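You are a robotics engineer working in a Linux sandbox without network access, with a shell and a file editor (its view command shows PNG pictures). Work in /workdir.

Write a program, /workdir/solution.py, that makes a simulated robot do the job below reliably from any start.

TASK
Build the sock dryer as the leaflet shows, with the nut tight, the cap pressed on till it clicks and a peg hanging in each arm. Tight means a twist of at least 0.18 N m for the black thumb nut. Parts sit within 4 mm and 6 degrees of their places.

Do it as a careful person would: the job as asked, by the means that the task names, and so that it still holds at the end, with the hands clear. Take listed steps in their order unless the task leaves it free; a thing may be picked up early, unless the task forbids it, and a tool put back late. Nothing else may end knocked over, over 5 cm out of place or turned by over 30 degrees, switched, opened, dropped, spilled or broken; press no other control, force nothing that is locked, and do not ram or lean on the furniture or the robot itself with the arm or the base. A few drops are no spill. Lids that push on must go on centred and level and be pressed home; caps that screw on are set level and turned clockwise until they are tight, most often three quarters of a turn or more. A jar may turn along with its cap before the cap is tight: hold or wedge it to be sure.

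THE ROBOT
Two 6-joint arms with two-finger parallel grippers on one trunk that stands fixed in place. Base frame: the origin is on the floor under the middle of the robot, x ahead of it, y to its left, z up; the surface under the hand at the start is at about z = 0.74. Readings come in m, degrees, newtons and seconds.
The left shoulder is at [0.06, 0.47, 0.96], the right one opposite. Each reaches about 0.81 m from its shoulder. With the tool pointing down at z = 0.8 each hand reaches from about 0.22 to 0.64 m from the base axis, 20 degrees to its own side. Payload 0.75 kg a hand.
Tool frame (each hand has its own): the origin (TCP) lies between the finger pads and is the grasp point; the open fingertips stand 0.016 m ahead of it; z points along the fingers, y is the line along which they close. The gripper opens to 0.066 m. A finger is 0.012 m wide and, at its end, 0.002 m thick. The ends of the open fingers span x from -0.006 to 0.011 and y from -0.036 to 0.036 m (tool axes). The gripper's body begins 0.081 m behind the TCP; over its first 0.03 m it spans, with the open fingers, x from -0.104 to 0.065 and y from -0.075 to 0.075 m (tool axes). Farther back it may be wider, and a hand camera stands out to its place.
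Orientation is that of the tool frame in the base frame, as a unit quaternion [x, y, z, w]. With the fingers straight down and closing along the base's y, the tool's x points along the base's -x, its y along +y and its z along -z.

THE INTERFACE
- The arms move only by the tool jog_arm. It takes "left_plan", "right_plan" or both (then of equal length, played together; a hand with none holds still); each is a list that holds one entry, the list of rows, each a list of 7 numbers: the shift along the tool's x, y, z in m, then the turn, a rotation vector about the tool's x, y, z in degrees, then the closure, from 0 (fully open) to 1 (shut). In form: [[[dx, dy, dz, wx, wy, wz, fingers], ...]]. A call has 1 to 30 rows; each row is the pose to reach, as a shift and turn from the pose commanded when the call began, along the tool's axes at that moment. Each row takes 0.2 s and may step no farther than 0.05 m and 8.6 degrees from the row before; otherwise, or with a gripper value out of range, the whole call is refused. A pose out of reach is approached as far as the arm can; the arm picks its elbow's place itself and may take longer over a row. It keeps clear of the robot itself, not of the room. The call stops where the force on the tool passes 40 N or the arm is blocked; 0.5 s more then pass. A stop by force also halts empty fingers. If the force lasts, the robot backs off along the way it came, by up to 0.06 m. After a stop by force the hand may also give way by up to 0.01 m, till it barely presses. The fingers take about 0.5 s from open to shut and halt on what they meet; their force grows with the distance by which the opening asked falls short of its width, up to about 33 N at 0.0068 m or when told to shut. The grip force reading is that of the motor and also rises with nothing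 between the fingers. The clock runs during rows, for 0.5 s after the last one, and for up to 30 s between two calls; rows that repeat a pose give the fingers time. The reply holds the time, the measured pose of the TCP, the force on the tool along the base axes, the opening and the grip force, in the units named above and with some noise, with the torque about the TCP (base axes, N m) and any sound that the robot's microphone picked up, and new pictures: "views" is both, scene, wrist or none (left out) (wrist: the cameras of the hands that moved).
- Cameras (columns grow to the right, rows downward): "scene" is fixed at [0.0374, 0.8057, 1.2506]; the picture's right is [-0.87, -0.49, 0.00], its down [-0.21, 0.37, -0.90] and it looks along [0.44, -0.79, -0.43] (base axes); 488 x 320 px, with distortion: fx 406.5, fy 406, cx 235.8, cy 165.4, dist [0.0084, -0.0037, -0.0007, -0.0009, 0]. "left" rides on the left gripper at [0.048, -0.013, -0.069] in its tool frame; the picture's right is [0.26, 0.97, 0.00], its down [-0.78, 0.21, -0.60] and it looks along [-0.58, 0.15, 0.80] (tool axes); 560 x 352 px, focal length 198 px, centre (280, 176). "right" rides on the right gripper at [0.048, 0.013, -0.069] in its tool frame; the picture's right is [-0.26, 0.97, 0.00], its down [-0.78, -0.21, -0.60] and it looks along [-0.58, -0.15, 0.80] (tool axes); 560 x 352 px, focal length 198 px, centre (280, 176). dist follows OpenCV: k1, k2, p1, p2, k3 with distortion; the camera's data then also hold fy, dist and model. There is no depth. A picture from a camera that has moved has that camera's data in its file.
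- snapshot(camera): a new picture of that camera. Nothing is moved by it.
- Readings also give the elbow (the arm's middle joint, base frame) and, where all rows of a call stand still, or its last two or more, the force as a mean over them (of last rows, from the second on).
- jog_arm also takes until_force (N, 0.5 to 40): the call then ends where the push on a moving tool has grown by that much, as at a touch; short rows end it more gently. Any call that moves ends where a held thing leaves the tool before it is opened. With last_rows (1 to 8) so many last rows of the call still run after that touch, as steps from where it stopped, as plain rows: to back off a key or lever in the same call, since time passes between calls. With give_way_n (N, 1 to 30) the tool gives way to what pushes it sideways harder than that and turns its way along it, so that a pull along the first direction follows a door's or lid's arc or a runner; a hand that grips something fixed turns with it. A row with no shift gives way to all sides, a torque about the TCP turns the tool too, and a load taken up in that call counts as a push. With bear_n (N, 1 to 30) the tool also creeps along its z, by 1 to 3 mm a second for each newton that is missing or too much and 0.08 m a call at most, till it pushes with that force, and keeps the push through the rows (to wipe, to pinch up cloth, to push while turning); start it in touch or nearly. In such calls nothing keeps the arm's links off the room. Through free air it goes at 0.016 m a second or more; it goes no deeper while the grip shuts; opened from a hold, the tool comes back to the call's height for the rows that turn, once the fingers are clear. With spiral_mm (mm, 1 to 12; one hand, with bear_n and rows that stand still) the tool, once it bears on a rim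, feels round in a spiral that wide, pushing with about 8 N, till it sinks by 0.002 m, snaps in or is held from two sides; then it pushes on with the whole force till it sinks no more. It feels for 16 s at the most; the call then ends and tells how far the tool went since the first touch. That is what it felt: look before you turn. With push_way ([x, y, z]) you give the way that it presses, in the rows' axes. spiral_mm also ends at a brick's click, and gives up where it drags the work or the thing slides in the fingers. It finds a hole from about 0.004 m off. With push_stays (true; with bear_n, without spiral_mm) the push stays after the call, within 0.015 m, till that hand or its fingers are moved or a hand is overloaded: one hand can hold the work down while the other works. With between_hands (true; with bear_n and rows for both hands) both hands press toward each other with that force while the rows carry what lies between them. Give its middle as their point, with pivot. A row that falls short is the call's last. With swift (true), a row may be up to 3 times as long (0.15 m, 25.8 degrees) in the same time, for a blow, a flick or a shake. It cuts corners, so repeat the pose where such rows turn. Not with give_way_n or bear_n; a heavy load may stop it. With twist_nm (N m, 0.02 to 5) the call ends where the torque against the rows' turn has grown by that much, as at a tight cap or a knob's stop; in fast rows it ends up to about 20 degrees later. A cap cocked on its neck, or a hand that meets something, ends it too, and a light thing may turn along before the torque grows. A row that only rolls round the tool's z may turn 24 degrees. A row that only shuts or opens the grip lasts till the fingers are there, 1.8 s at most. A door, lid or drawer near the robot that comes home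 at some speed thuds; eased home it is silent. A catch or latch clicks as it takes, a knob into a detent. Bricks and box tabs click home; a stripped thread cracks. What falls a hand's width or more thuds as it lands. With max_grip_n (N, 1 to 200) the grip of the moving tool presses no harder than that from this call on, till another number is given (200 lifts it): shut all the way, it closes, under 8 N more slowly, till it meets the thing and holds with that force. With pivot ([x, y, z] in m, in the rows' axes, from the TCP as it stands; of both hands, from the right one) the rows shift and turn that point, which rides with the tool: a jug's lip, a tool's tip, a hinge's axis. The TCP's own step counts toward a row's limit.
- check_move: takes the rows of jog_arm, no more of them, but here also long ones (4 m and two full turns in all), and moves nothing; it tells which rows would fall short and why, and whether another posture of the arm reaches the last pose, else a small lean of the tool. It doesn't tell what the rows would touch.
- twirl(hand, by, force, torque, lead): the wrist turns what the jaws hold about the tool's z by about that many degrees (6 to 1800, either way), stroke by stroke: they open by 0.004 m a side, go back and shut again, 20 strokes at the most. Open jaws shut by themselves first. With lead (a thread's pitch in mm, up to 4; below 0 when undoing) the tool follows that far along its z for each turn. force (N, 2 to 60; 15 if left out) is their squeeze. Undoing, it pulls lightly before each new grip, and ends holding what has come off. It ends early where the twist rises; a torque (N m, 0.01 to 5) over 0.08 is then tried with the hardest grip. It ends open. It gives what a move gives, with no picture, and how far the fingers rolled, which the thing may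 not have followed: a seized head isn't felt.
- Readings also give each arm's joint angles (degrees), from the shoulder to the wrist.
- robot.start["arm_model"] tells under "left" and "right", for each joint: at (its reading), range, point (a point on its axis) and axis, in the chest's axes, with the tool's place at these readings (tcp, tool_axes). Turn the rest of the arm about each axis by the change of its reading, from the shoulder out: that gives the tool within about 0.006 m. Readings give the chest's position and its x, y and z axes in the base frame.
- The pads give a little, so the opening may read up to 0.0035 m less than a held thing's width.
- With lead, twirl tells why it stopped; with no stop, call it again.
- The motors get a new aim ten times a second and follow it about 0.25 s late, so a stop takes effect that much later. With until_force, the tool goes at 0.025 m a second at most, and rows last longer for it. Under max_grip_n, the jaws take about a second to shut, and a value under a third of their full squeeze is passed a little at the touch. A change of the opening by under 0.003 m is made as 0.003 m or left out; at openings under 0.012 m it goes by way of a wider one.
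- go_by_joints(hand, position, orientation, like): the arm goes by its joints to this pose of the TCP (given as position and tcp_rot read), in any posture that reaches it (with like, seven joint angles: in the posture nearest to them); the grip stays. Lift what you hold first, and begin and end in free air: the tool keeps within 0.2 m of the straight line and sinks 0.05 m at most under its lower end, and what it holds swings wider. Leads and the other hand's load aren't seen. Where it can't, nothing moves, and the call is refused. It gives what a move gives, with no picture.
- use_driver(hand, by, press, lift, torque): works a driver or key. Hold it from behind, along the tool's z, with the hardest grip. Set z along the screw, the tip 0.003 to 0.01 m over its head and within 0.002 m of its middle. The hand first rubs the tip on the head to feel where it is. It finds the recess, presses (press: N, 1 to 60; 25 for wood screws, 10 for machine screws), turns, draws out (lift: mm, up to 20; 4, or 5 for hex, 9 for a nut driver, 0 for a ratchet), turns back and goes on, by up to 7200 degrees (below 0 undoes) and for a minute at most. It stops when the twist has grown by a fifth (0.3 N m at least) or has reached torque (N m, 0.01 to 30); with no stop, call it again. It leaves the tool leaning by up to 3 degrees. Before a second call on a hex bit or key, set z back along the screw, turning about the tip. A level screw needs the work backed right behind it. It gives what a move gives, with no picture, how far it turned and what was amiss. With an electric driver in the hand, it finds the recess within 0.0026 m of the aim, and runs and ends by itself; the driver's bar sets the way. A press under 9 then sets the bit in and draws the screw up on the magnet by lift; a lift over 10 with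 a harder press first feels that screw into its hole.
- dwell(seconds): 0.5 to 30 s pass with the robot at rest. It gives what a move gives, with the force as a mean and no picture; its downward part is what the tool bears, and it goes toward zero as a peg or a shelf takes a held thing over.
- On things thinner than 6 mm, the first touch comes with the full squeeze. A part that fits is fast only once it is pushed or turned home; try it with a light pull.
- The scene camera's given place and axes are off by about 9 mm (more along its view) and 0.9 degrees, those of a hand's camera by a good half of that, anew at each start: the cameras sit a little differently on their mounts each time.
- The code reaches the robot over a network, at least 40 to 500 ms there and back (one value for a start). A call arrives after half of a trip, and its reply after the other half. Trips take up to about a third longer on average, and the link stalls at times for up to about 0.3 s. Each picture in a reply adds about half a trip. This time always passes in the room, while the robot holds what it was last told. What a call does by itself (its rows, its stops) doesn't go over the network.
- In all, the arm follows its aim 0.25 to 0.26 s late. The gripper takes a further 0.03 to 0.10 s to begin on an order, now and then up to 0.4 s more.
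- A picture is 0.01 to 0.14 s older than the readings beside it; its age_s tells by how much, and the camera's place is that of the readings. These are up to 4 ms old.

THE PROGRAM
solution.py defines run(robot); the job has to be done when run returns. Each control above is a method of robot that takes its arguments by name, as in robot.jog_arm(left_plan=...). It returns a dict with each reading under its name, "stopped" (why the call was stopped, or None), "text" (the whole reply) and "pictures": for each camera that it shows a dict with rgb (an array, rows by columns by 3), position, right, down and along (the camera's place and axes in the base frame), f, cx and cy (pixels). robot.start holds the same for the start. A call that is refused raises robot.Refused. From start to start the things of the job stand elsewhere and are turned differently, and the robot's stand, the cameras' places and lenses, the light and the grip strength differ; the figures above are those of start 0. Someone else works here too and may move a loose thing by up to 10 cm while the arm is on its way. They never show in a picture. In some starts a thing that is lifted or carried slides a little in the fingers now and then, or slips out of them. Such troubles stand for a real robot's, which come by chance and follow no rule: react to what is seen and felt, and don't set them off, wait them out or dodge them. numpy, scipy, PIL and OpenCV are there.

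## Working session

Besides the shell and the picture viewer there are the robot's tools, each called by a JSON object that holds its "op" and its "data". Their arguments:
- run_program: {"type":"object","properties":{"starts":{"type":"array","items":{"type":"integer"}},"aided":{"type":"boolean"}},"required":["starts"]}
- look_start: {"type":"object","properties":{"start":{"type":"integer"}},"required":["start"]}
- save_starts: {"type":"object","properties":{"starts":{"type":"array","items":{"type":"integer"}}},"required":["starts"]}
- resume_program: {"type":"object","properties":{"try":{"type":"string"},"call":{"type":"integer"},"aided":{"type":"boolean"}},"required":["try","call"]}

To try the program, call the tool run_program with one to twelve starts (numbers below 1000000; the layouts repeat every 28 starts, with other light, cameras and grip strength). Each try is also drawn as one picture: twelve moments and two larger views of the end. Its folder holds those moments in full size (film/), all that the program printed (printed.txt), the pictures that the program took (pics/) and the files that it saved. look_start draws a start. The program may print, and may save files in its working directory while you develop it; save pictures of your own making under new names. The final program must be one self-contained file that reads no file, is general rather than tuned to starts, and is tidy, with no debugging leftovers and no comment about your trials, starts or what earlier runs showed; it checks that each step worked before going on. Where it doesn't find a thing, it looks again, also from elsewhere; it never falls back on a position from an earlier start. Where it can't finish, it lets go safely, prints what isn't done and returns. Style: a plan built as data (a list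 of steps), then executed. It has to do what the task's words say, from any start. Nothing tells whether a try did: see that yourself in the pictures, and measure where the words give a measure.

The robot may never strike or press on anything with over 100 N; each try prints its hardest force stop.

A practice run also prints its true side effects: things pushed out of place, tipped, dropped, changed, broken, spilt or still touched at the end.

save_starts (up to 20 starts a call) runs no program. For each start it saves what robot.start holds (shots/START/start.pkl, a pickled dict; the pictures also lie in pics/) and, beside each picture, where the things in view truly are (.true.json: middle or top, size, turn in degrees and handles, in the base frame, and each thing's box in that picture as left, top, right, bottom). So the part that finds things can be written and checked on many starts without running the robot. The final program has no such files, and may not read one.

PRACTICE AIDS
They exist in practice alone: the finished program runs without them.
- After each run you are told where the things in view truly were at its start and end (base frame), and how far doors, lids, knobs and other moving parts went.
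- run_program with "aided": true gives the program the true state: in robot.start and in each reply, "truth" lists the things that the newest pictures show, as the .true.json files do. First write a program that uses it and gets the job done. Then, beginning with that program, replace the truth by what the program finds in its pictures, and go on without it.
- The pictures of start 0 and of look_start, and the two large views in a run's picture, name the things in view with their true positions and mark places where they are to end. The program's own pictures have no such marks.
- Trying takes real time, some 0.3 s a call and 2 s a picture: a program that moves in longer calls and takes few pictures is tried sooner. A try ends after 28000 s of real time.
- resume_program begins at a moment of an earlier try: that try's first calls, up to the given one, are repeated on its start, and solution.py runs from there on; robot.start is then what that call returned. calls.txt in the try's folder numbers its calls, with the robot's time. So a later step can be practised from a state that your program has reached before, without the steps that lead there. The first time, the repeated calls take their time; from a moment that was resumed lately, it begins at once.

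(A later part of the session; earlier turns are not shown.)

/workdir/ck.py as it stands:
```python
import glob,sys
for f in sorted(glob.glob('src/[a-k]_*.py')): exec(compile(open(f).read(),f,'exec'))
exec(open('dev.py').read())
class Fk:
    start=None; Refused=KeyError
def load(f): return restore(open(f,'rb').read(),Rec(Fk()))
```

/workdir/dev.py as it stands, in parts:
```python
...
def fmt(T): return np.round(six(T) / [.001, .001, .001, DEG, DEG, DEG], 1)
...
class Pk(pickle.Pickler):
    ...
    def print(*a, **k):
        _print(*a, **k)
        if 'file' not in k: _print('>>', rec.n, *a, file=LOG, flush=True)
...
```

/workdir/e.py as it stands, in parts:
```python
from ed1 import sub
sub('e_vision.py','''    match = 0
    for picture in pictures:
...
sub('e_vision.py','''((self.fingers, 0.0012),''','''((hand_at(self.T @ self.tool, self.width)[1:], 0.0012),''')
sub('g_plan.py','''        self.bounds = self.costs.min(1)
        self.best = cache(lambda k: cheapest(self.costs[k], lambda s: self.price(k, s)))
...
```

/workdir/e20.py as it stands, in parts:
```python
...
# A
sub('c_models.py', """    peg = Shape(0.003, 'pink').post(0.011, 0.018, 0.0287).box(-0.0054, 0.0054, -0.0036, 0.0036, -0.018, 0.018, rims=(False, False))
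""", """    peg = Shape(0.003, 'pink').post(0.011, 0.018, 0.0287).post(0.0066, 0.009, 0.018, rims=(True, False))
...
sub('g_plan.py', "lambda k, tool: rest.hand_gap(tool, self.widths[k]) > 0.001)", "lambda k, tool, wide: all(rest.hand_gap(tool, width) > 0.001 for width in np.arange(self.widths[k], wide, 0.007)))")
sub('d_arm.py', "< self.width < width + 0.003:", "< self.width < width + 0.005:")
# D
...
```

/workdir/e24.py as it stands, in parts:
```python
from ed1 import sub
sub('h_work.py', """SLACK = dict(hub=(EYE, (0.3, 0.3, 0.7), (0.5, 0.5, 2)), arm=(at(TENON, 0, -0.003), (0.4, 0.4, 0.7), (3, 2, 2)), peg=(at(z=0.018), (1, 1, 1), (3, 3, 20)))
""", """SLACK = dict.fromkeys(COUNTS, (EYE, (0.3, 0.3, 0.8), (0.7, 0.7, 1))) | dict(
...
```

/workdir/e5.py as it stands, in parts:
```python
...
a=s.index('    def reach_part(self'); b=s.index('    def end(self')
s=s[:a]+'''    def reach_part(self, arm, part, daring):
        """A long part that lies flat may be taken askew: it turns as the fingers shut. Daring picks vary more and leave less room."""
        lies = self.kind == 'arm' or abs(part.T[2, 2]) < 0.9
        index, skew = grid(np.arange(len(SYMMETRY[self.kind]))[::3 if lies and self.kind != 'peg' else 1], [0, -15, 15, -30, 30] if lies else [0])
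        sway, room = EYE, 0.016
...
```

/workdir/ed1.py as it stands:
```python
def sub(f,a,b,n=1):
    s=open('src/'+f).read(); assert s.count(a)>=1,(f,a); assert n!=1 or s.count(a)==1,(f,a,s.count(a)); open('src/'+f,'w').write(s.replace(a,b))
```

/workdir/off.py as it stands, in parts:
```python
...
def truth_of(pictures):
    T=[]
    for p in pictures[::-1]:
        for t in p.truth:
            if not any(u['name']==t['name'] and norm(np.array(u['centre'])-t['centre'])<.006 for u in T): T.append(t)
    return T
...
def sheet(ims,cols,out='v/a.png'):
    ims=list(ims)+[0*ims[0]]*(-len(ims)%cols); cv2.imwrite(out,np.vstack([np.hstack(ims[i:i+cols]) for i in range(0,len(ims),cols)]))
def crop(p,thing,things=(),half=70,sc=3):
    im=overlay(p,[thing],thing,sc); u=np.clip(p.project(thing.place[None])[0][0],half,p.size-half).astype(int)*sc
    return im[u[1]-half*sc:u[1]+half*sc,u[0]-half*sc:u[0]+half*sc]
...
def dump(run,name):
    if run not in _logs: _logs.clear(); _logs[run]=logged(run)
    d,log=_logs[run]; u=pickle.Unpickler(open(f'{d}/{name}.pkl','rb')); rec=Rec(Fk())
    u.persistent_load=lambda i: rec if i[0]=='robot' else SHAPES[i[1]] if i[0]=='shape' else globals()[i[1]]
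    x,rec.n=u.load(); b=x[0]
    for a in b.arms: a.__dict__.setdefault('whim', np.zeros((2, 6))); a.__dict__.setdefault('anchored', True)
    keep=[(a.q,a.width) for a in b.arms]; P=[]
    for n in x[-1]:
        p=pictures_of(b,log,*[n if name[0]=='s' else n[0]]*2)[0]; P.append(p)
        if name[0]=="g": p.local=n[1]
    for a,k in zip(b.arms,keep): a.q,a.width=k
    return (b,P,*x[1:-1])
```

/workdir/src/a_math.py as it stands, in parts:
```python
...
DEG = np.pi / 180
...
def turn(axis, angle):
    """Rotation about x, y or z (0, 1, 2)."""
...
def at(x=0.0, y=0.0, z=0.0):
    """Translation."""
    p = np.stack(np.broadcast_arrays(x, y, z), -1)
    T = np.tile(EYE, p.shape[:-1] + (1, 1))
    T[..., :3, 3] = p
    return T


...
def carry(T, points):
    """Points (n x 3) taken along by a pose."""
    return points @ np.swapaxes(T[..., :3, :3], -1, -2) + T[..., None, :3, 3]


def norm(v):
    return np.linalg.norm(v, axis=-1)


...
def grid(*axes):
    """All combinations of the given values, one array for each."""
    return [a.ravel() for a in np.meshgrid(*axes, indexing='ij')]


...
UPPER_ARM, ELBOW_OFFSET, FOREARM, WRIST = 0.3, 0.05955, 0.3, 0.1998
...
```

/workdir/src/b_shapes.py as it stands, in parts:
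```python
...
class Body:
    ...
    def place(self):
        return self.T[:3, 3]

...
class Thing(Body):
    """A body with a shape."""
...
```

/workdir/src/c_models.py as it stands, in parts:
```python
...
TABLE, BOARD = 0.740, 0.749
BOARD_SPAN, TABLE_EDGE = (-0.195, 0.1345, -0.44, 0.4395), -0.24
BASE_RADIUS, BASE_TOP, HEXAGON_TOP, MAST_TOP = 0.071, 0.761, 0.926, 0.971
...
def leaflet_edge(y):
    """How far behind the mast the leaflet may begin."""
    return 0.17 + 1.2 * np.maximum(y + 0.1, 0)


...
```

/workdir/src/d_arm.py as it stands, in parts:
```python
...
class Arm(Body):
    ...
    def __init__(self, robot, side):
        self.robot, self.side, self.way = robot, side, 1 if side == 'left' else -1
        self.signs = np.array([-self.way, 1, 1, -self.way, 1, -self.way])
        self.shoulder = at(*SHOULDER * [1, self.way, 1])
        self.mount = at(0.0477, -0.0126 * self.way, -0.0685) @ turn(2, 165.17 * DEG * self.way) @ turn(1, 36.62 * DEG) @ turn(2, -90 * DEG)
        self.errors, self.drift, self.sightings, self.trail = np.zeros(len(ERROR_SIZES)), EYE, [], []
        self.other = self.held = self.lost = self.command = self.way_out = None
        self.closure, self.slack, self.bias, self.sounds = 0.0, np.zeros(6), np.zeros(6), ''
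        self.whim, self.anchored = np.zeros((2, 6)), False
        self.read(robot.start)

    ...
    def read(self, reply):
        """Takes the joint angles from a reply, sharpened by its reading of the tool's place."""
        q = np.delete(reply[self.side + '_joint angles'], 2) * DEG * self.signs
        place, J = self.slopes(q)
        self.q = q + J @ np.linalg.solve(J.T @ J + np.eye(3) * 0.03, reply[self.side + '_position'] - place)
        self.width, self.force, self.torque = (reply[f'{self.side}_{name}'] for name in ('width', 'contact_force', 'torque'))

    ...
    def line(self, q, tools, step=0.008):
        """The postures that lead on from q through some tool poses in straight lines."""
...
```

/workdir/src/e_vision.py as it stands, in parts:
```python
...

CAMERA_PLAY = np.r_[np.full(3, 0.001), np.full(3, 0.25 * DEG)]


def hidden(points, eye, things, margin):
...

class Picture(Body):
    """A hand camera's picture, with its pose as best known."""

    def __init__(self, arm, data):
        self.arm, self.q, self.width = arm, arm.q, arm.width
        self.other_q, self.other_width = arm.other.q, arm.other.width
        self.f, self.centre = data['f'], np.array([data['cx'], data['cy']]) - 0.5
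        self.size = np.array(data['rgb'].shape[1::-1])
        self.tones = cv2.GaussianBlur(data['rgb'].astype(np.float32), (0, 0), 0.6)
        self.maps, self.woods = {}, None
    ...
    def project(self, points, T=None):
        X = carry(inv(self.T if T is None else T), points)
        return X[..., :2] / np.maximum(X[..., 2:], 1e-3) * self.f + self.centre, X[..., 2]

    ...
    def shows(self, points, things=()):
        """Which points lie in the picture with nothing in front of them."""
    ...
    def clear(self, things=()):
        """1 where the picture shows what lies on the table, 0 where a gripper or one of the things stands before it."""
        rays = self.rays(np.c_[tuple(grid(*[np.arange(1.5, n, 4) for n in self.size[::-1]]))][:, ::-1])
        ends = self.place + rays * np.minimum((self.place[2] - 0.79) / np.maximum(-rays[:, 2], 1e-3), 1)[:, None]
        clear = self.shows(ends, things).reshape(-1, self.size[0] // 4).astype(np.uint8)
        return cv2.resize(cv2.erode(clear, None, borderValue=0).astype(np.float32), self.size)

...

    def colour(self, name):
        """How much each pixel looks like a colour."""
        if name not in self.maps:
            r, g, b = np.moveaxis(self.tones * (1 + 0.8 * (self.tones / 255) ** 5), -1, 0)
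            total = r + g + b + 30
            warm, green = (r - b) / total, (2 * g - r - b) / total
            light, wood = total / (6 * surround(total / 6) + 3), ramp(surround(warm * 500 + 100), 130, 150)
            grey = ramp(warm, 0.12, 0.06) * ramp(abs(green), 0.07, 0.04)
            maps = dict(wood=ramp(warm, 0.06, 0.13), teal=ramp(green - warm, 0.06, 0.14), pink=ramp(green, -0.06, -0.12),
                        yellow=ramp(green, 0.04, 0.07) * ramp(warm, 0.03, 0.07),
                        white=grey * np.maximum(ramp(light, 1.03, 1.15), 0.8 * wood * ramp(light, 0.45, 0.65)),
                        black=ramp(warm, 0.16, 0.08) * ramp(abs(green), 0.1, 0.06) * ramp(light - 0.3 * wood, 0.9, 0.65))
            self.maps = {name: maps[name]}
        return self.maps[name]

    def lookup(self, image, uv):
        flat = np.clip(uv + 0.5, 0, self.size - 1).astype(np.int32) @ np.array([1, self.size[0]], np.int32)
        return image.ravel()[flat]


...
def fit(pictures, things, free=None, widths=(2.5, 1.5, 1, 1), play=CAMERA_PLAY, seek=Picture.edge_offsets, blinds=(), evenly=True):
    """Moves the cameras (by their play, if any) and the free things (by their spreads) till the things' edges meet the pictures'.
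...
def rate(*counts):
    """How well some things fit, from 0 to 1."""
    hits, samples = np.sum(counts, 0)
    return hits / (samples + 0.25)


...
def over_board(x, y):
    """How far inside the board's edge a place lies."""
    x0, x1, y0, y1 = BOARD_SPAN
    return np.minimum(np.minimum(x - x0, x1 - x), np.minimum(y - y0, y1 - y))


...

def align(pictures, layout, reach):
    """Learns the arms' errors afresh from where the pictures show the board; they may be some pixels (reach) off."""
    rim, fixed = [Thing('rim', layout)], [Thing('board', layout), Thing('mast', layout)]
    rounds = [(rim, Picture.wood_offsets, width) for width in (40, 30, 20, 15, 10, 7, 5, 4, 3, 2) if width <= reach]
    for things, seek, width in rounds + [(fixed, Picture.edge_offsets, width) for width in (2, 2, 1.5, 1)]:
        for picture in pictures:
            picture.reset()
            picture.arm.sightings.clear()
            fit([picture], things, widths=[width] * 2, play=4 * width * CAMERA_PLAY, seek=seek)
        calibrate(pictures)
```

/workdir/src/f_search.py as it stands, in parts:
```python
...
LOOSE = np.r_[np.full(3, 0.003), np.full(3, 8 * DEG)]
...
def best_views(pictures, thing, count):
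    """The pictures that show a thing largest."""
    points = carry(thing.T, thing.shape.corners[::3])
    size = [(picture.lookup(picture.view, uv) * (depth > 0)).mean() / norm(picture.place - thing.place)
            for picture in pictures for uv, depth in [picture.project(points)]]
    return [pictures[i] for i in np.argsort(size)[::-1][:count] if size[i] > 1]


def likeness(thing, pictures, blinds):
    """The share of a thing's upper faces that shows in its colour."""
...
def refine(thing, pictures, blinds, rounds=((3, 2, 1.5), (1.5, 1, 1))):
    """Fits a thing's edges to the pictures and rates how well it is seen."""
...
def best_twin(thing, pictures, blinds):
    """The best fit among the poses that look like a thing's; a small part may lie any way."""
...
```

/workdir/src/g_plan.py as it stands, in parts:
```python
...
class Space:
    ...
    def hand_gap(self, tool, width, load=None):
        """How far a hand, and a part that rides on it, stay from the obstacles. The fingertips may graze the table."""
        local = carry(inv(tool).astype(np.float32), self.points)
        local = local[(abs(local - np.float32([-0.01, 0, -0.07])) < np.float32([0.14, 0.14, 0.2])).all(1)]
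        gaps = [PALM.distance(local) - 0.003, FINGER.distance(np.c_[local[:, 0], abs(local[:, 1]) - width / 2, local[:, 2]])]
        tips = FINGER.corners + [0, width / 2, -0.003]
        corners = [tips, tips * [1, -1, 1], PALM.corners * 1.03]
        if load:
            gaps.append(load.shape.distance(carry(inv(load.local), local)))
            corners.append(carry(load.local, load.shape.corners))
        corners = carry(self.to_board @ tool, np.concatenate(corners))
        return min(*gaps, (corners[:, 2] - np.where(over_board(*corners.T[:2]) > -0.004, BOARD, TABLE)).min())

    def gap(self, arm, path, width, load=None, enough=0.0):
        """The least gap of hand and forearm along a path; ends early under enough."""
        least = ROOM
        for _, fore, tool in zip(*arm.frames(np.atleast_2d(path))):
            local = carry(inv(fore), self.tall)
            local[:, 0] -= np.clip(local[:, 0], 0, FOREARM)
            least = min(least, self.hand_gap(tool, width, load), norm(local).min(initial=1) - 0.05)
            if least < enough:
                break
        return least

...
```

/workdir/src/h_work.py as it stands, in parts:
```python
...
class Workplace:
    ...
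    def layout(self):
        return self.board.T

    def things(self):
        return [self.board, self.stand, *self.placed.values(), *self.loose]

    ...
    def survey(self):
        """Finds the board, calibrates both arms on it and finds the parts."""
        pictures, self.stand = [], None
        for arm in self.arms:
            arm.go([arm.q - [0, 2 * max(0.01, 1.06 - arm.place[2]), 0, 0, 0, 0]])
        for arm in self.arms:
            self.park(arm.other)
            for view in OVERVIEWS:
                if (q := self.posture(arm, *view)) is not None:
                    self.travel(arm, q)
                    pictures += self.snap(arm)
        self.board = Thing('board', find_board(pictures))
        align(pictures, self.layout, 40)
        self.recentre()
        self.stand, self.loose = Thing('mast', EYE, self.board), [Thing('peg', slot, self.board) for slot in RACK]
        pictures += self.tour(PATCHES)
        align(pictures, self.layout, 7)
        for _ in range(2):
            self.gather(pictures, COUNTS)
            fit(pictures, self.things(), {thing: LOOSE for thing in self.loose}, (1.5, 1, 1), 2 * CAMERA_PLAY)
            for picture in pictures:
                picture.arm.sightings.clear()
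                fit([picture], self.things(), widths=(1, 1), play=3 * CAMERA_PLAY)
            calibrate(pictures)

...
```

View /workdir/runs/033_start82/film/01_54s.png

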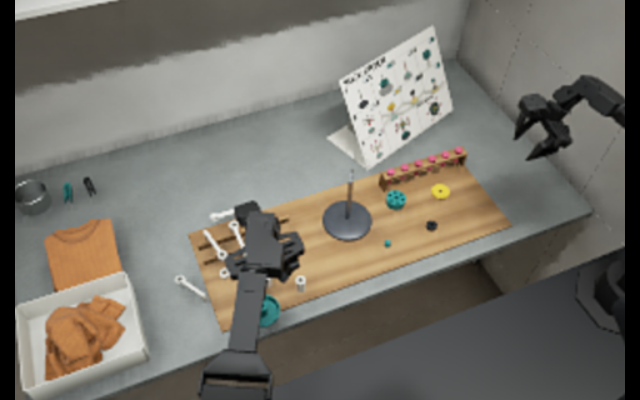

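```bash
cd /workdir; export OMP_NUM_THREADS=1 OPENBLAS_NUM_THREADS=1; cat > t82.py <<'E'
from off import *
# orthophoto of the table plane in the board frame
ims=[]
for run,name in [a.split(':') for a in sys.argv[1:]]:
    b,P,kinds=dump(run,name)
    x,y=np.meshgrid(np.arange(.7,-.4,-.003),np.arange(.9,-.95,-.003),indexing='ij')
    pts=carry(b.layout,np.c_[x.ravel(),y.ravel(),0*x.ravel()+TABLE])
    tot=np.zeros((len(pts),3)); w=np.zeros(len(pts))
    for p in P:
        uv,d=p.project(pts); ok=(d>.02)&(uv>2).all(1)&(uv<p.size-3).all(1)
        k=ok*p.lookup(p.clear(),uv)/(norm(pts-p.place)**6)
        flat=np.clip(uv+.5,0,p.size-1).astype(int)
        tot+=k[:,None]*p.tones[flat[:,1],flat[:,0]]; w+=k
    im=(tot/(w[:,None]+1e-9)).reshape(x.shape+(3,))[...,::-1].clip(0,255).astype(np.uint8).copy()
    for v in np.arange(-.9,.91,.1): cv2.line(im,(int((.9-v)/.003),0),(int((.9-v)/.003),8),(0,255,255)); cv2.putText(im,f'{v:.1f}',(int((.9-v)/.003)-12,20),0,.35,(0,255,255))
    for v in np.arange(-.3,.7,.1): cv2.line(im,(0,int((.7-v)/.003)),(8,int((.7-v)/.003)),(0,255,255)); cv2.putText(im,f'{v:.1f}',(10,int((.7-v)/.003)+4),0,.35,(0,255,255))
    cv2.line(im,(int(1.62/.003),0),(int(1.62/.003),400),(0,0,255))
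    ims.append(im)
sheet(ims,2)
E
ls runs/033_start{61,68,73,81}/g*.pkl; python3 t82.py 033_start82:g0839 033_start82:g0082 033_start68:$(basename $(ls runs/033_start68/g*.pkl | head -1) .pkl) 033_start81:$(basename $(ls runs/033_start81/g*.pkl | head -1) .pkl)
```

```text
runs/033_start61/g0082.pkl
runs/033_start61/g0425.pkl
runs/033_start61/g0797.pkl
runs/033_start61/g1486.pkl
runs/033_start68/g0082.pkl
runs/033_start68/g0301.pkl
runs/033_start68/g0405.pkl
runs/033_start68/g1362.pkl
runs/033_start73/g0082.pkl
runs/033_start73/g0188.pkl
runs/033_start81/g0082.pkl
runs/033_start81/g0745.pkl
runs/033_start81/g1351.pkl
```

View /workdir/v/a.png

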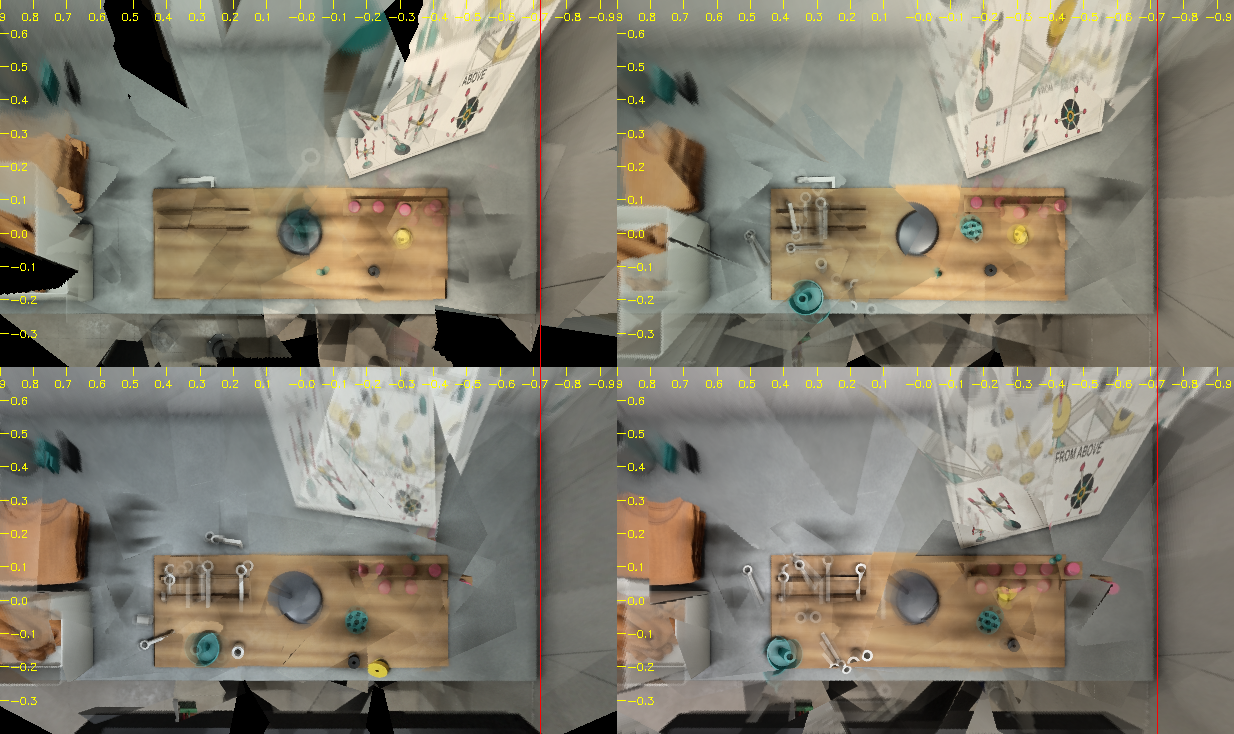

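```bash
cd /workdir; export OMP_NUM_THREADS=1 OPENBLAS_NUM_THREADS=1; python3 - <<'E'
from ed1 import sub
sub('c_models.py',"BOARD_SPAN, TABLE_EDGE = (-0.195, 0.1345, -0.44, 0.4395), -0.24","BOARD_SPAN, TABLE_EDGE, SIDE_WALL = (-0.195, 0.1345, -0.44, 0.4395), -0.24, -0.705")
sub('g_plan.py',"return min(*gaps, (corners[:, 2] - np.where(over_board(*corners.T[:2]) > -0.004, BOARD, TABLE)).min())","return min(*gaps, corners[:, 1].min() - SIDE_WALL, (corners[:, 2] - np.where(over_board(*corners.T[:2]) > -0.004, BOARD, TABLE)).min())")
sub('g_plan.py',"""            least = min(least, self.hand_gap(tool, width, load), norm(local).min(initial=1) - 0.05)
""","""            to_wall = carry(self.to_board @ fore, np.array([[0, 0, 0], [FOREARM, 0, 0]]))[:, 1].min() - SIDE_WALL
            least = min(least, self.hand_gap(tool, width, load), norm(local).min(initial=to_wall) - 0.05)
""")
E
cat > t83.py <<'E'
from off import *
run,name=sys.argv[1:3]
b,P,kinds=dump(run,name)
T=truth_of(P)
t=[t for t in T if t['name']=='dryer arm' and t['centre'][2]<.8]; print(t)
for p in P: p.view=p.clear(b.things())
c=np.array(t[0]['centre']); c[:2]+=b.layout[:2,3]-[.586,.02]
best=None
for roll in (90,-90):
  for yaw in (0,180):
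    th=Thing('arm',at(*c)@turn(2,(t[0]['yaw']+yaw)*DEG)@turn(1,-5*DEG)@turn(0,roll*DEG))
    V=best_views(P,th,5); refine(th,V,b.things()); th=best_twin(th,V,b.things())
    f=fit(V,[th],{th:LOOSE},(1,),None,blinds=b.things(),evenly=False)
    print(roll,yaw,round(th.rating,2),round(rate(f[th]),2),round(likeness(th,V,b.things()),2),fmt(th.T),[p.n for p in V])
    if best is None or th.rating>best[0].rating: best=th,V
th,V=best
ims=[]
for p in V:
    ims.append(crop(p,th,half=80,sc=2)); u=np.clip(p.project(th.place[None])[0][0],80,p.size-80).astype(int)
    m=cv2.resize((p.colour('white')*255).astype(np.uint8)[u[1]-80:u[1]+80,u[0]-80:u[0]+80],None,fx=2,fy=2); ims.append(np.dstack([m]*3))
    print(p.n,round(likeness(th,[p],b.things()),2),round(rate(fit([p],[th],{th:LOOSE*1e-3},(1,),None,blinds=b.things(),evenly=False)[th]),2),round(norm(p.place-th.place),2))
sheet(ims,4)
E
python3 t83.py 033_start82 g1021
```

```text
[{'name': 'dryer arm', 'centre': [0.764, 0.317, 0.749], 'size': [0.11, 0.026, 0.032], 'yaw': 111.0, 'tilt': 90, 'foot_top_z': [0.732, 0.767]}]
90 0 0.52 0.69 0.49 [772.2 317.2 749.8  62.4  82.3  88.1] [996, 993, 958, 946, 999]
90 180 0.07 0.21 0.1 [773.7 318.4 748.2  73.6 -58.4 -50.7] [996, 993, 958, 946, 1018]
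-90 0 0.1 0.28 0.1 [774.7 318.  750.  -54.9 -85.9  79.5] [996, 993, 958, 946, 999]
-90 180 0.24 0.36 0.43 [772.8 316.5 747.9 -71.2  48.7 -59.3] [996, 993, 946, 1018, 958]
996 0.7 0.69 0.18
993 0.32 0.71 0.27
958 0.41 0.4 0.22
946 0.47 0.78 0.39
999 0.38 0.57 0.3
```

View /workdir/v/a.png

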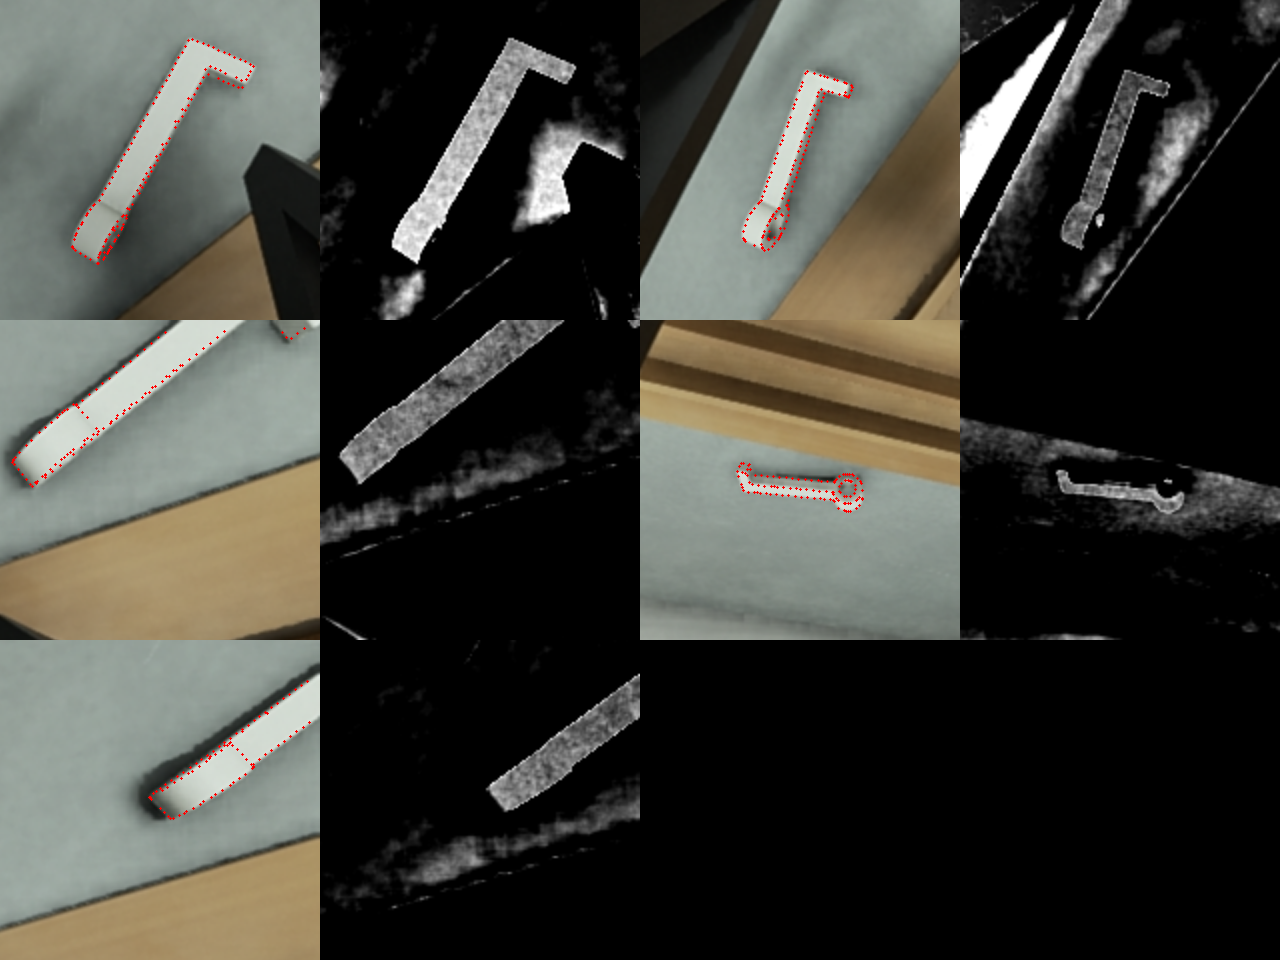

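```bash
cd /workdir; export OMP_NUM_THREADS=1 OPENBLAS_NUM_THREADS=1; ls -d runs/* | awk -F/ '{print $2}' | tr '\n' ' '; df -h . | tail -1; cat > t84.py <<'E'
from off import *
x,y=grid(np.arange(-.23,.5,.012),np.arange(-.68,.6,.012))
tab=(over_board(x,y)<-.03)&(x<leaflet_edge(y)-.03); wood=(over_board(x,y)>.02)&(np.hypot(x,y)>.1)&(x<0)
def idx(t):
    r,g,b=(t*(1+.8*(t/255)**5)).T; tot=r+g+b+30; return np.array([np.median((r-b)/tot),np.median((2*g-r-b)/tot),np.median(tot/3)])
out={}
for d in sorted(glob.glob('runs/*/g008*.pkl')):
    run,name=d[5:-4].split('/')
    if run[:3]<'029': continue
    try: b,P,kinds=dump(run,name)
    except Exception as e: print(run,'x'); continue
    s=run
    for a in b.arms:
        res=[]
        for sel,z in ((tab,TABLE),(wood,BOARD)):
            pts=carry(b.layout,np.c_[x,y,0*x+z][sel]); T=[]
            for p in P:
                if p.arm is a:
                    k=p.shows(pts)&(norm(pts-p.place)<.5); uv=p.project(pts[k])[0].round().astype(int); T.append(p.tones[uv[:,1],uv[:,0]])
            res.append(idx(np.concatenate(T)))
        s+=f' | {a.side[0]} table {res[0][0]:.3f} {res[0][1]:.3f} {res[0][2]:3.0f} wood {res[1][0]:.3f} {res[1][1]:.3f} {res[1][2]:3.0f}'
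    print(s,flush=True)
E
timeout 550 python3 t84.py
```

```text
002_start1 004_start0 005_start0 006_start0 007_start0 008_start0 009_start1 009_start2 010_start1 010_start2 010_start3 010_start4 011_start0 011_start19 011_start20 011_start22 011_start26 011_start7 012_start10 012_start11 012_start13 012_start16 012_start22 012_start23 012_start25 012_start26 012_start27 012_start7 013_start0 014_start0 015_start0 016_start0 017_start0 018_start0 019_start0 020_start0 021_start0 022_start0 023_start0 024_start0 025_start0 026_start0 026_start17 026_start4 027_start13 027_start17 027_start22 027_start26 028_start0 028_start11 028_start13 028_start17 028_start19 028_start20 028_start22 028_start23 028_start26 028_start27 028_start4 028_start7 029_start7 030_start1 030_start10 030_start12 030_start17 030_start22 030_start23 030_start3 030_start5 030_start6 030_start9 031_start14 031_start15 031_start16 031_start18 031_start2 031_start21 031_start24 031_start25 031_start26 031_start8 032_start33 032_start34 032_start36 032_start40 032_start43 032_start44 032_start45 032_start50 032_start53 032_start54 033_start61 033_start62 033_start64 033_start68 033_start72 033_start73 033_start78 033_start81 033_start82 /dev/vda        252G   12G   70G  15% /
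030_start1 | l table -0.037 0.030 206 wood 0.170 0.024 204 | r table 0.004 0.014 139 wood 0.195 -0.005 178
030_start10 | l table 0.034 0.012 167 wood 0.220 -0.020 160 | r table 0.024 0.014 156 wood 0.223 -0.019 178
030_start12 | l table 0.038 0.019 154 wood 0.230 -0.024 159 | r table 0.028 0.018 120 wood 0.202 -0.002 131
030_start17 | l table -0.014 0.016 160 wood 0.167 0.005 151 | r table 0.015 0.021 126 wood 0.196 0.002 147
030_start22 | l table 0.042 0.008 181 wood 0.232 -0.028 183 | r table 0.034 0.008 179 wood 0.229 -0.025 186
030_start23 | l table -0.014 0.020 220 wood 0.181 0.006 203 | r table -0.010 0.011 173 wood 0.183 0.003 196
030_start3 | l table 0.019 0.027 171 wood 0.212 -0.008 168 | r table 0.022 0.023 119 wood 0.200 0.002 144
030_start5 | l table -0.025 0.003 161 wood 0.165 -0.009 153 | r table -0.015 -0.002 148 wood 0.181 -0.019 155
030_start6 | l table -0.006 0.035 243 wood 0.212 0.005 229 | r table 0.073 0.038 230 wood 0.306 -0.052 265
030_start9 | l table 0.007 0.019 172 wood 0.195 -0.009 164 | r table 0.029 0.010 155 wood 0.214 -0.019 149
031_start14 | l table 0.022 0.009 160 wood 0.205 -0.020 155 | r table 0.016 0.008 140 wood 0.202 -0.015 151
031_start15 | l table -0.016 0.031 157 wood 0.168 0.017 156 | r table -0.010 0.023 141 wood 0.175 0.007 144
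031_start16 | l table 0.000 0.030 158 wood 0.189 0.004 160 | r table 0.034 0.019 124 wood 0.229 -0.022 154
031_start18 | l table 0.016 0.024 183 wood 0.213 -0.013 182 | r table -0.007 0.025 164 wood 0.177 0.012 152
031_start2 | l table 0.006 0.029 262 wood 0.265 -0.036 269 | r table 0.022 0.012 132 wood 0.209 -0.013 164
031_start21 | l table -0.008 0.004 177 wood 0.189 -0.019 169 | r table 0.008 0.010 149 wood 0.204 -0.016 163
031_start24 | l table -0.065 0.006 160 wood 0.126 0.009 154 | r table -0.000 -0.002 106 wood 0.178 -0.017 132
031_start25 | l table -0.008 0.001 177 wood 0.175 -0.009 169 | r table 0.013 -0.001 145 wood 0.214 -0.028 190
031_start26 | l table -0.017 0.008 205 wood 0.170 -0.001 198 | r table -0.023 0.004 176 wood 0.173 0.001 197
031_start8 | l table -0.014 0.024 153 wood 0.174 0.005 156 | r table 0.006 0.021 107 wood 0.188 0.002 139
032_start33 | l table 0.019 0.007 168 wood 0.206 -0.018 166 | r table 0.068 -0.006 143 wood 0.255 -0.051 159
032_start34 | l table -0.017 0.023 169 wood 0.173 0.009 165 | r table 0.009 0.012 185 wood 0.232 -0.034 197
032_start36 | l table 0.015 0.011 170 wood 0.211 -0.023 168 | r table -0.001 0.020 147 wood 0.193 -0.001 168
032_start40 | l table -0.002 0.022 214 wood 0.192 0.000 190 | r table 0.022 0.014 178 wood 0.224 -0.021 194
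032_start43 | l table -0.006 0.015 168 wood 0.195 -0.014 167 | r table -0.020 0.016 146 wood 0.167 0.002 141
032_start44 | l table -0.010 0.015 214 wood 0.197 -0.008 209 | r table -0.010 0.010 162 wood 0.176 0.003 176
032_start45 | l table 0.014 0.011 186 wood 0.210 -0.021 181 | r table 0.027 0.012 151 wood 0.217 -0.015 158
032_start50 | l table 0.002 0.012 191 wood 0.225 -0.033 190 | r table 0.016 0.014 130 wood 0.208 -0.013 157
032_start53 | l table 0.034 0.001 183 wood 0.237 -0.047 184 | r table 0.022 0.013 138 wood 0.212 -0.015 160
032_start54 | l table -0.008 0.028 169 wood 0.174 0.014 152 | r table -0.004 0.026 140 wood 0.185 0.011 158
033_start61 | l table 0.036 0.001 188 wood 0.229 -0.031 197 | r table 0.063 0.004 184 wood 0.255 -0.040 184
033_start62 | l table 0.028 -0.011 198 wood 0.218 -0.041 192 | r table 0.018 -0.013 167 wood 0.215 -0.042 184
033_start64 | l table 0.010 0.012 184 wood 0.178 0.006 171 | r table 0.013 0.014 191 wood 0.193 0.001 179
033_start68 | l table -0.028 0.016 151 wood 0.162 0.004 148 | r table -0.012 0.025 138 wood 0.175 0.008 141
033_start72 | l table -0.002 0.026 145 wood 0.171 0.014 144 | r table -0.028 0.037 168 wood 0.162 0.029 164
033_start73 | l table 0.024 0.030 217 wood 0.209 0.008 192 | r table 0.017 0.027 220 wood 0.218 0.003 210
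033_start78 | l table -0.034 0.017 155 wood 0.155 0.009 148 | r table -0.019 0.014 125 wood 0.159 0.009 129
033_start81 | l table -0.006 0.005 174 wood 0.197 -0.025 173 | r table 0.014 0.018 123 wood 0.194 -0.004 138
033_start82 | l table -0.011 0.048 163 wood 0.166 0.037 158 | r table 0.037 0.031 149 wood 0.247 -0.020 180
```

```bash
cd /workdir; export OMP_NUM_THREADS=1 OPENBLAS_NUM_THREADS=1; python3 - <<'E'
from ed1 import sub
sub('e_vision.py',"""    def colour(self, name):
        \"\"\"How much each pixel looks like a colour.\"\"\"
        if name not in self.maps:
            r, g, b = np.moveaxis(self.tones * (1 + 0.8 * (self.tones / 255) ** 5), -1, 0)
""","""    def colour(self, name):
        \"\"\"How much each pixel looks like a colour.\"\"\"
        if name not in self.maps:
            r, g, b = np.moveaxis(linear(self.tones) * self.arm.gains, -1, 0)
""")
sub('e_vision.py','''class Picture(Body):
''','''def linear(tones):
    """Undoes the cameras' softening of bright tones."""
    return tones * (1 + 0.8 * (tones / 255) ** 5)


class Picture(Body):
''')
sub('e_vision.py','''def align(pictures, layout, reach):
''','''def balance(pictures, layout):
    """Learns each camera's colour cast from the grey table."""
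    x, y = grid(np.arange(-0.23, 0.5, 0.012), np.arange(-0.68, 0.6, 0.012))
    bare = carry(layout, np.c_[x, y, 0 * x + TABLE][(over_board(x, y) < -0.03) & (x < leaflet_edge(y) - 0.03)])
    for arm in {picture.arm for picture in pictures}:
        tones = [picture.tones[v, u] for picture in pictures if picture.arm is arm
                 for u, v in picture.project(bare[picture.shows(bare)])[0].astype(int)]
        cast = np.median(linear(np.array(tones)), 0) / TABLE_TINT
        arm.gains = np.float32(cast.mean() / cast)


def align(pictures, layout, reach):
''')
sub('e_vision.py','''CAMERA_PLAY = np.r_[np.full(3, 0.001), np.full(3, 0.25 * DEG)]
''','''CAMERA_PLAY = np.r_[np.full(3, 0.001), np.full(3, 0.25 * DEG)]
TABLE_TINT = np.array([1, 1.012, 0.99])
''')
sub('d_arm.py',"self.whim, self.anchored = np.zeros((2, 6)), False","self.whim, self.anchored, self.gains = np.zeros((2, 6)), False, np.ones(3, np.float32)")
sub('h_work.py',"""        align(pictures, self.layout, 7)
""","""        align(pictures, self.layout, 7)
        balance(pictures, self.layout)
""")
import re
for f in ('dev.py','off.py'):
    s=open(f).read(); s=s.replace("a.__dict__.setdefault('anchored', True)","a.__dict__.setdefault('anchored', True); a.__dict__.setdefault('gains', np.ones(3, np.float32))"); open(f,'w').write(s)
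s=open('t45.py').read().replace("T=truth_of(P)","T=truth_of(P); balance(P,b.layout); print([a.gains for a in b.arms])"); open('t45.py','w').write(s)
E
python3 t45.py 033_start82 g0082 arm,sleeve & python3 t45.py 033_start82 g1021; wait; python3 st.py "range(5,11)" 031 033 | grep " 26 \| 78 \| 61 \| 68 "; grep -n "pick \|>>\|take " runs/033_start78/trace.txt | sed -n 18,45p | cut -c1-200
```

```text
[array([1.042, 0.963, 0.998], dtype=float32), array([0.956, 0.98 , 1.071], dtype=float32)]
   gather 1021 25 arm:0.71@[0.772 0.317 0.749] up 0.0 missing []
10.967264890670776 s peak MB 122.276912 pictures 25
arm 0.71 [0.772 0.317 0.749] 0.04
dryer arm [0.649, 0.053, 0.914] 3
dryer arm [0.583, -0.05, 0.915] 3
dryer arm [0.646, -0.017, 0.914] 3
dryer arm [0.764, 0.317, 0.749] 90
dryer arm [0.59, 0.091, 0.914] 3
dryer arm [0.527, 0.058, 0.915] 3
[array([1.042, 0.963, 0.999], dtype=float32), array([0.954, 0.977, 1.077], dtype=float32)]
   gather 82 24 arm:0.95 arm:0.92 arm:0.92 arm:0.91 arm:0.77 arm:0.94 sleeve:0.92 sleeve:0.90 missing []
22.477455615997314 s peak MB 124.492934 pictures 24
arm 0.95 [0.55  0.498 0.747] 0.99
arm 0.92 [0.643 0.333 0.768] 1.0
arm 0.92 [0.556 0.36  0.756] 0.99
arm 0.91 [0.641 0.402 0.768] 1.0
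arm 0.77 [0.745 0.332 0.749] 0.06
arm 0.94 [0.643 0.288 0.768] 1.0
sleeve 0.92 [0.488 0.305 0.77 ] 1.0
sleeve 0.9 [0.44  0.229 0.77 ] 1.0
mast sleeve [0.48, 0.304, 0.77] 0
mast sleeve [0.432, 0.227, 0.77] 0
dryer arm [0.633, 0.402, 0.768] 0
dryer arm [0.547, 0.358, 0.757] 10
dryer arm [0.634, 0.333, 0.768] 0
dryer arm [0.54, 0.497, 0.748] 10
dryer arm [0.737, 0.331, 0.749] 90
dryer arm [0.634, 0.287, 0.768] 0
031 15 6   68 Pl9@-20,10 H13@15,10 v ok.87
031 15 10   78 Pl9@-40,12 H13@-5,10 H9@-20,10 v ok.78
031 16 7   61 Pl9@-20,10 v ok.78
031 16 10   68 Pl9@-40,10 H13@-5,10 rr v ok.8
031 18 8   78 Pl9@-20,10 H13@15,10 r v ok.8
031  2 8   68 Pl9@-20,10 H13@15,10 v ok.77
031 25 9   68 Pl9@-40,10 Pl9@-40,10 H13@-5,10 v ok.81
031 26 5   90 Pl9@-0,10 H9@-40,10 H13@-5,10 r v ok.69
031 26 6   65 Pl9@-40,10 H13@15,10 v ok.68
031 26 7   43 Pl9@0,10 v ok.79
031 26 8  250 Pl9@-20,10 H13@15,10 !hasshiftedin !hasshiftedin rrr X !hasshiftedin !needsanew Pl13@-5,10 rrr X v ok.76
031 26 9   64 Pl9@-20,10 H13@15,10 v ok.85
031 26 10  159 Pl13@43,10 !isnotwhere Pl13@41,10 !isnotwhere Pl13@41,10 !isnotwhere Pl13@41,10 H13@15,10 !needsanew Pl13@-25,10 H9@15,10 v ok.71
033 61 5  186 Pl26@41,12 H13@-5,10 !needsanew Pr13@15,10 !armwasstoppe Pr13@15,10 !therighthand !armwasstoppe Pl13@15,10 H9@-20,10 v ok.68
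033 61 6   45 Pl9@-20,10 v ok.68
033 61 7  140 Pl26@41,12 v !hasshiftedin H13@-25,10 !hasshiftedin v ok.83
033 61 8  138 Pl9@-20,10 H13@15,10 !hasshiftedin !needsanew Pl13@15,10 v NO.48 !isnotseen ok.79
033 61 9   44 Pl9@0,10 v ok.72
033 61 10   91 Pl9@-40,10 H13@-5,10 H13@-5,10 rr v ok.55
033 62 6   68 Pl9@-40,10 H13@-5,10 v ok.8
033 64 6   78 Pl9@-20,10 H13@15,10 r v ok.79
033 68 5  134 Pl26@41,12 H13@-5,10 !slippedoutof Pr9@15,10 H13@-25,10 !hasshiftedin v ok.85
033 68 6   43 Pl9@-20,10 v ok.69
033 68 7   42 Pl9@-0,10 v ok.86
033 68 8  118 Pl9@-20,10 H13@15,10 !hasshiftedin !hasshiftedin v ok.76
033 68 9   39 Pl9@-20,10 v ok.89
033 68 10   67 Pl9@-40,10 H13@15,10 v ok.85
033 72 9   61 Pl9@-40,10 Pl9@-20,10 !hasshiftedin v ok.8
033 73 5   68 Pl26@41,12 H9@-20,10 v ok.83
033 78 5   67 Pl9@15,10 H9@-20,10 v ok.85
033 78 6   45 Pl9@-20,10 v ok.88
033 78 7   45 Pl9@-20,10 v ok.84
033 78 8   78 Pl9@-20,10 H13@15,10 r v ok.84
033 78 9   79 Pl9@-40,10 !thelefthand Pl9@-40,10 H13@-5,10 v ok.8
033 78 10  146 Pl13@-25,10 !isnotbetween Pl13@40,10 !isnotbetween Pl13@41,10 !isnotbetween Pl13@-7,10 H13@41,10 v ok.81
91:   take 497 right True 0.0129 0.013 [ 0.2 -1.2 -0.2  0.3 -0.1 -0.1]
103:   pick 1.3s left {} skew 15 w 0.0092 0.036 part [0.71  0.358 0.757] pad [-0.04 -0.    0.01] z [ 0.29 -0.41 -0.87] q [   2.   64.   48.  -32.   53. -105.]
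105:>> 561 arm 5: something holds the left hand off the arm
106:   pick 0.4s left {} skew 30 w 0.0092 0.046 part [0.71  0.357 0.756] pad [-0.04  0.    0.01] z [ 0.21 -0.18 -0.96] q [  -3.   68.   36.  -12.   63. -137.]
108:   take 572 left True 0.0092 0.0079 [-0.   0.5  1.8 -0.2 -0.   0.1]
111:   take 589 right True 0.0129 0.013 [-0.5 -0.2  0.6  0.   0.1  0. ]
121:   pick 28.2s left {'daring': True} skew 54 w 0.0129 0.062 part [0.577 0.2   0.759] pad [-0.025 -0.003  0.01 ] z [ 0.49 -0.22 -0.84] q [-31.  44.  88.  13.  15. 165.]
123:   take 642 left False 0.0129 0.0 [ 0.8 -0.1  0.7  0.2 -0.  -0.6]
124:>> 642 arm 6: the arm is not between the fingers
130:   pick 42.9s left {'daring': True} skew 0 w 0.0129 0.024 part [0.573 0.201 0.761] pad [ 0.04  -0.014  0.01 ] z [-0.01 -0.32 -0.95] q [ -17.   48.   70.  -22.   58. -101.]
132:   take 667 left False 0.0129 0.0 [ 0.1  0.4  0.9 -0.1  0.1  0.3]
133:>> 667 arm 6: the arm is not between the fingers
139:   pick 58.2s left {'daring': True} skew 23 w 0.0129 0.042 part [0.573 0.2   0.758] pad [ 0.041 -0.013  0.01 ] z [ 0.27 -0.55 -0.79] q [-14.  41.  94. -59.  32. -84.]
141:   take 690 left False 0.0129 0.0 [-0.5 -0.8 -0.4  0.3  0.1 -0.1]
142:>> 690 arm 6: the arm is not between the fingers
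148:   pick 15.8s left {'daring': True} skew 2 w 0.0129 0.022 part [0.582 0.198 0.758] pad [-0.007 -0.005  0.01 ] z [-0.01 -0.34 -0.94] q [-22.  56.  57. -22.  60.  72.]
150:   take 716 left True 0.0129 0.013 [ 0.3 -0.5 -0.7  0.1  0.1  0.2]
153:   take 731 right True 0.0129 0.013 [-0.4 -0.9  0.4 -0.1  0.2 -0.1]
163:   pick 3.6s right {} skew 0 w 0.0542 0.066 part [ 0.556 -0.259  0.753] pad [0.    0.    0.005] z [ 0.49 -0.59 -0.64] q [ 41.  56.  72. -58.  67. 121.]
165:   take 788 right True 0.0542 0.0526 [-0.9  0.7 -1.1  0.   0.1  0.1]
174:   pick 1.3s right {} skew 0 w 0.0312 0.047 part [ 0.432 -0.212  0.757] pad [-0.    -0.     0.003] z [ 0.43  0.63 -0.64] q [ 25.  33. 127. -47. -35.  18.]
176:   take 838 right True 0.0312 0.031 [-1.   0.5  0.1  0.2 -0.1  0. ]
458:   pick 4.0s right {} skew 0 w 0.017 0.033 part [ 0.341 -0.316  0.759] pad [0.    0.    0.001] z [ 0.76 -0.1  -0.64] q [ 54.  28. 147.  63. -48.  -5.]
460:   take 1607 right True 0.017 0.0169 [-0.  -0.7 -0.6  0.2 -0.   0.2]
470:   pick 28.8s right {} skew 0 w 0.022 0.033 part [ 0.606 -0.341  0.789] pad [0.    0.    0.027] z [ 0.26  0.03 -0.96] q [14. 41. 74. -4. 49. 11.]
472:   take 1654 right True 0.022 0.0212 [-0.9 -0.1  0.1  0.1 -0.1  0. ]
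475:   take 1671 left True 0.0132 0.0126 [ 0.9 -0.5 -0.6 -0.   0.2 -0.1]
479:>> 1688 peg 1: the peg has shifted in the hand
```

```bash
cd /workdir; python3 - <<'E'
import json,glob,numpy as np
for s in range(28):
    T=[]
    for f in glob.glob(f'shots/{s}/**/*.true.json',recursive=True):
        d=json.load(open(f)); d=d if isinstance(d,list) else d.get('things',d)
        for t in d:
            if not any(u['name']==t['name'] and np.linalg.norm(np.array(u['centre'])-t['centre'])<.006 for u in T): T.append(t)
    print(s,[(t['name'][-4:],t['centre'],t['yaw'],t['tilt']) for t in T if t['name'] in('dryer arm','mast sleeve') and (t['tilt']>20 or np.hypot(t['centre'][0]-.06,t['centre'][1]-.47)>.62)])
E
```

```text
0 [(' arm', [0.529, 0.358, 0.754], -111.0, 88), (' arm', [0.651, 0.099, 0.748], -77.0, 10)]
1 [(' arm', [0.656, 0.09, 0.748], -82.0, 10)]
2 [('eeve', [0.657, 0.164, 0.752], -98.0, 90)]
3 [('eeve', [0.71, 0.349, 0.752], -100.0, 90)]
4 [('eeve', [0.675, 0.093, 0.761], -171.0, 0), (' arm', [0.49, 0.363, 0.754], -30.0, 90), (' arm', [0.659, 0.194, 0.748], 109.0, 10)]
5 [(' arm', [0.645, 0.21, 0.748], -101.0, 10)]
6 [(' arm', [0.653, 0.1, 0.752], 146.0, 5)]
7 [(' arm', [0.456, 0.497, 0.749], 1.0, 90), (' arm', [0.594, 0.206, 0.749], -82.0, 90)]
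8 [(' arm', [0.64, 0.089, 0.748], -90.0, 10)]
9 [(' arm', [0.652, 0.177, 0.748], 106.0, 10)]
10 [('eeve', [0.691, 0.25, 0.761], -9.0, 0), (' arm', [0.41, 0.487, 0.754], 163.0, 110)]
11 [('eeve', [0.502, 0.348, 0.752], -177.0, 90), (' arm', [0.639, 0.044, 0.748], -82.0, 10)]
12 [('eeve', [0.428, 0.489, 0.752], 175.0, 90), (' arm', [0.658, 0.247, 0.748], 77.0, 10)]
13 [(' arm', [0.695, 0.276, 0.749], 96.0, 90)]
14 [(' arm', [0.643, 0.088, 0.748], -85.0, 10)]
15 [(' arm', [0.498, 0.38, 0.749], -16.0, 90), (' arm', [0.657, 0.159, 0.748], -116.0, 10)]
16 [('eeve', [0.557, 0.448, 0.752], -179.0, 90)]
17 [(' arm', [0.697, 0.135, 0.748], 82.0, 10)]
18 [('eeve', [0.667, 0.099, 0.761], 34.0, 0), (' arm', [0.432, 0.373, 0.749], -164.0, 90), (' arm', [0.643, 0.254, 0.748], 94.0, 10)]
19 [(' arm', [0.517, 0.397, 0.756], -11.0, 180), (' arm', [0.635, 0.277, 0.749], 105.0, 90), (' arm', [0.656, 0.156, 0.749], 123.0, 90)]
20 [('eeve', [0.662, 0.125, 0.752], 81.0, 90), (' arm', [0.534, 0.045, 0.768], 0.0, 0)]
21 [(' arm', [0.412, 0.433, 0.749], -11.0, 90), (' arm', [0.66, 0.242, 0.748], -74.0, 10)]
22 [('eeve', [0.702, 0.212, 0.761], -70.0, 0), (' arm', [0.58, 0.197, 0.758], 98.0, 90), (' arm', [0.713, 0.357, 0.756], -72.0, 180)]
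23 [('eeve', [0.547, 0.349, 0.752], -2.0, 90), (' arm', [0.584, 0.137, 0.768], 0.0, 0), (' arm', [0.584, 0.091, 0.768], 0.0, 0), (' arm', [0.584, 0.045, 0.768], 0.0, 0)]
24 []
25 [(' arm', [0.561, 0.264, 0.767], 28.0, 23)]
26 [(' arm', [0.737, 0.331, 0.749], 93.0, 90)]
27 [(' arm', [0.661, 0.231, 0.749], -83.0, 90)]
```

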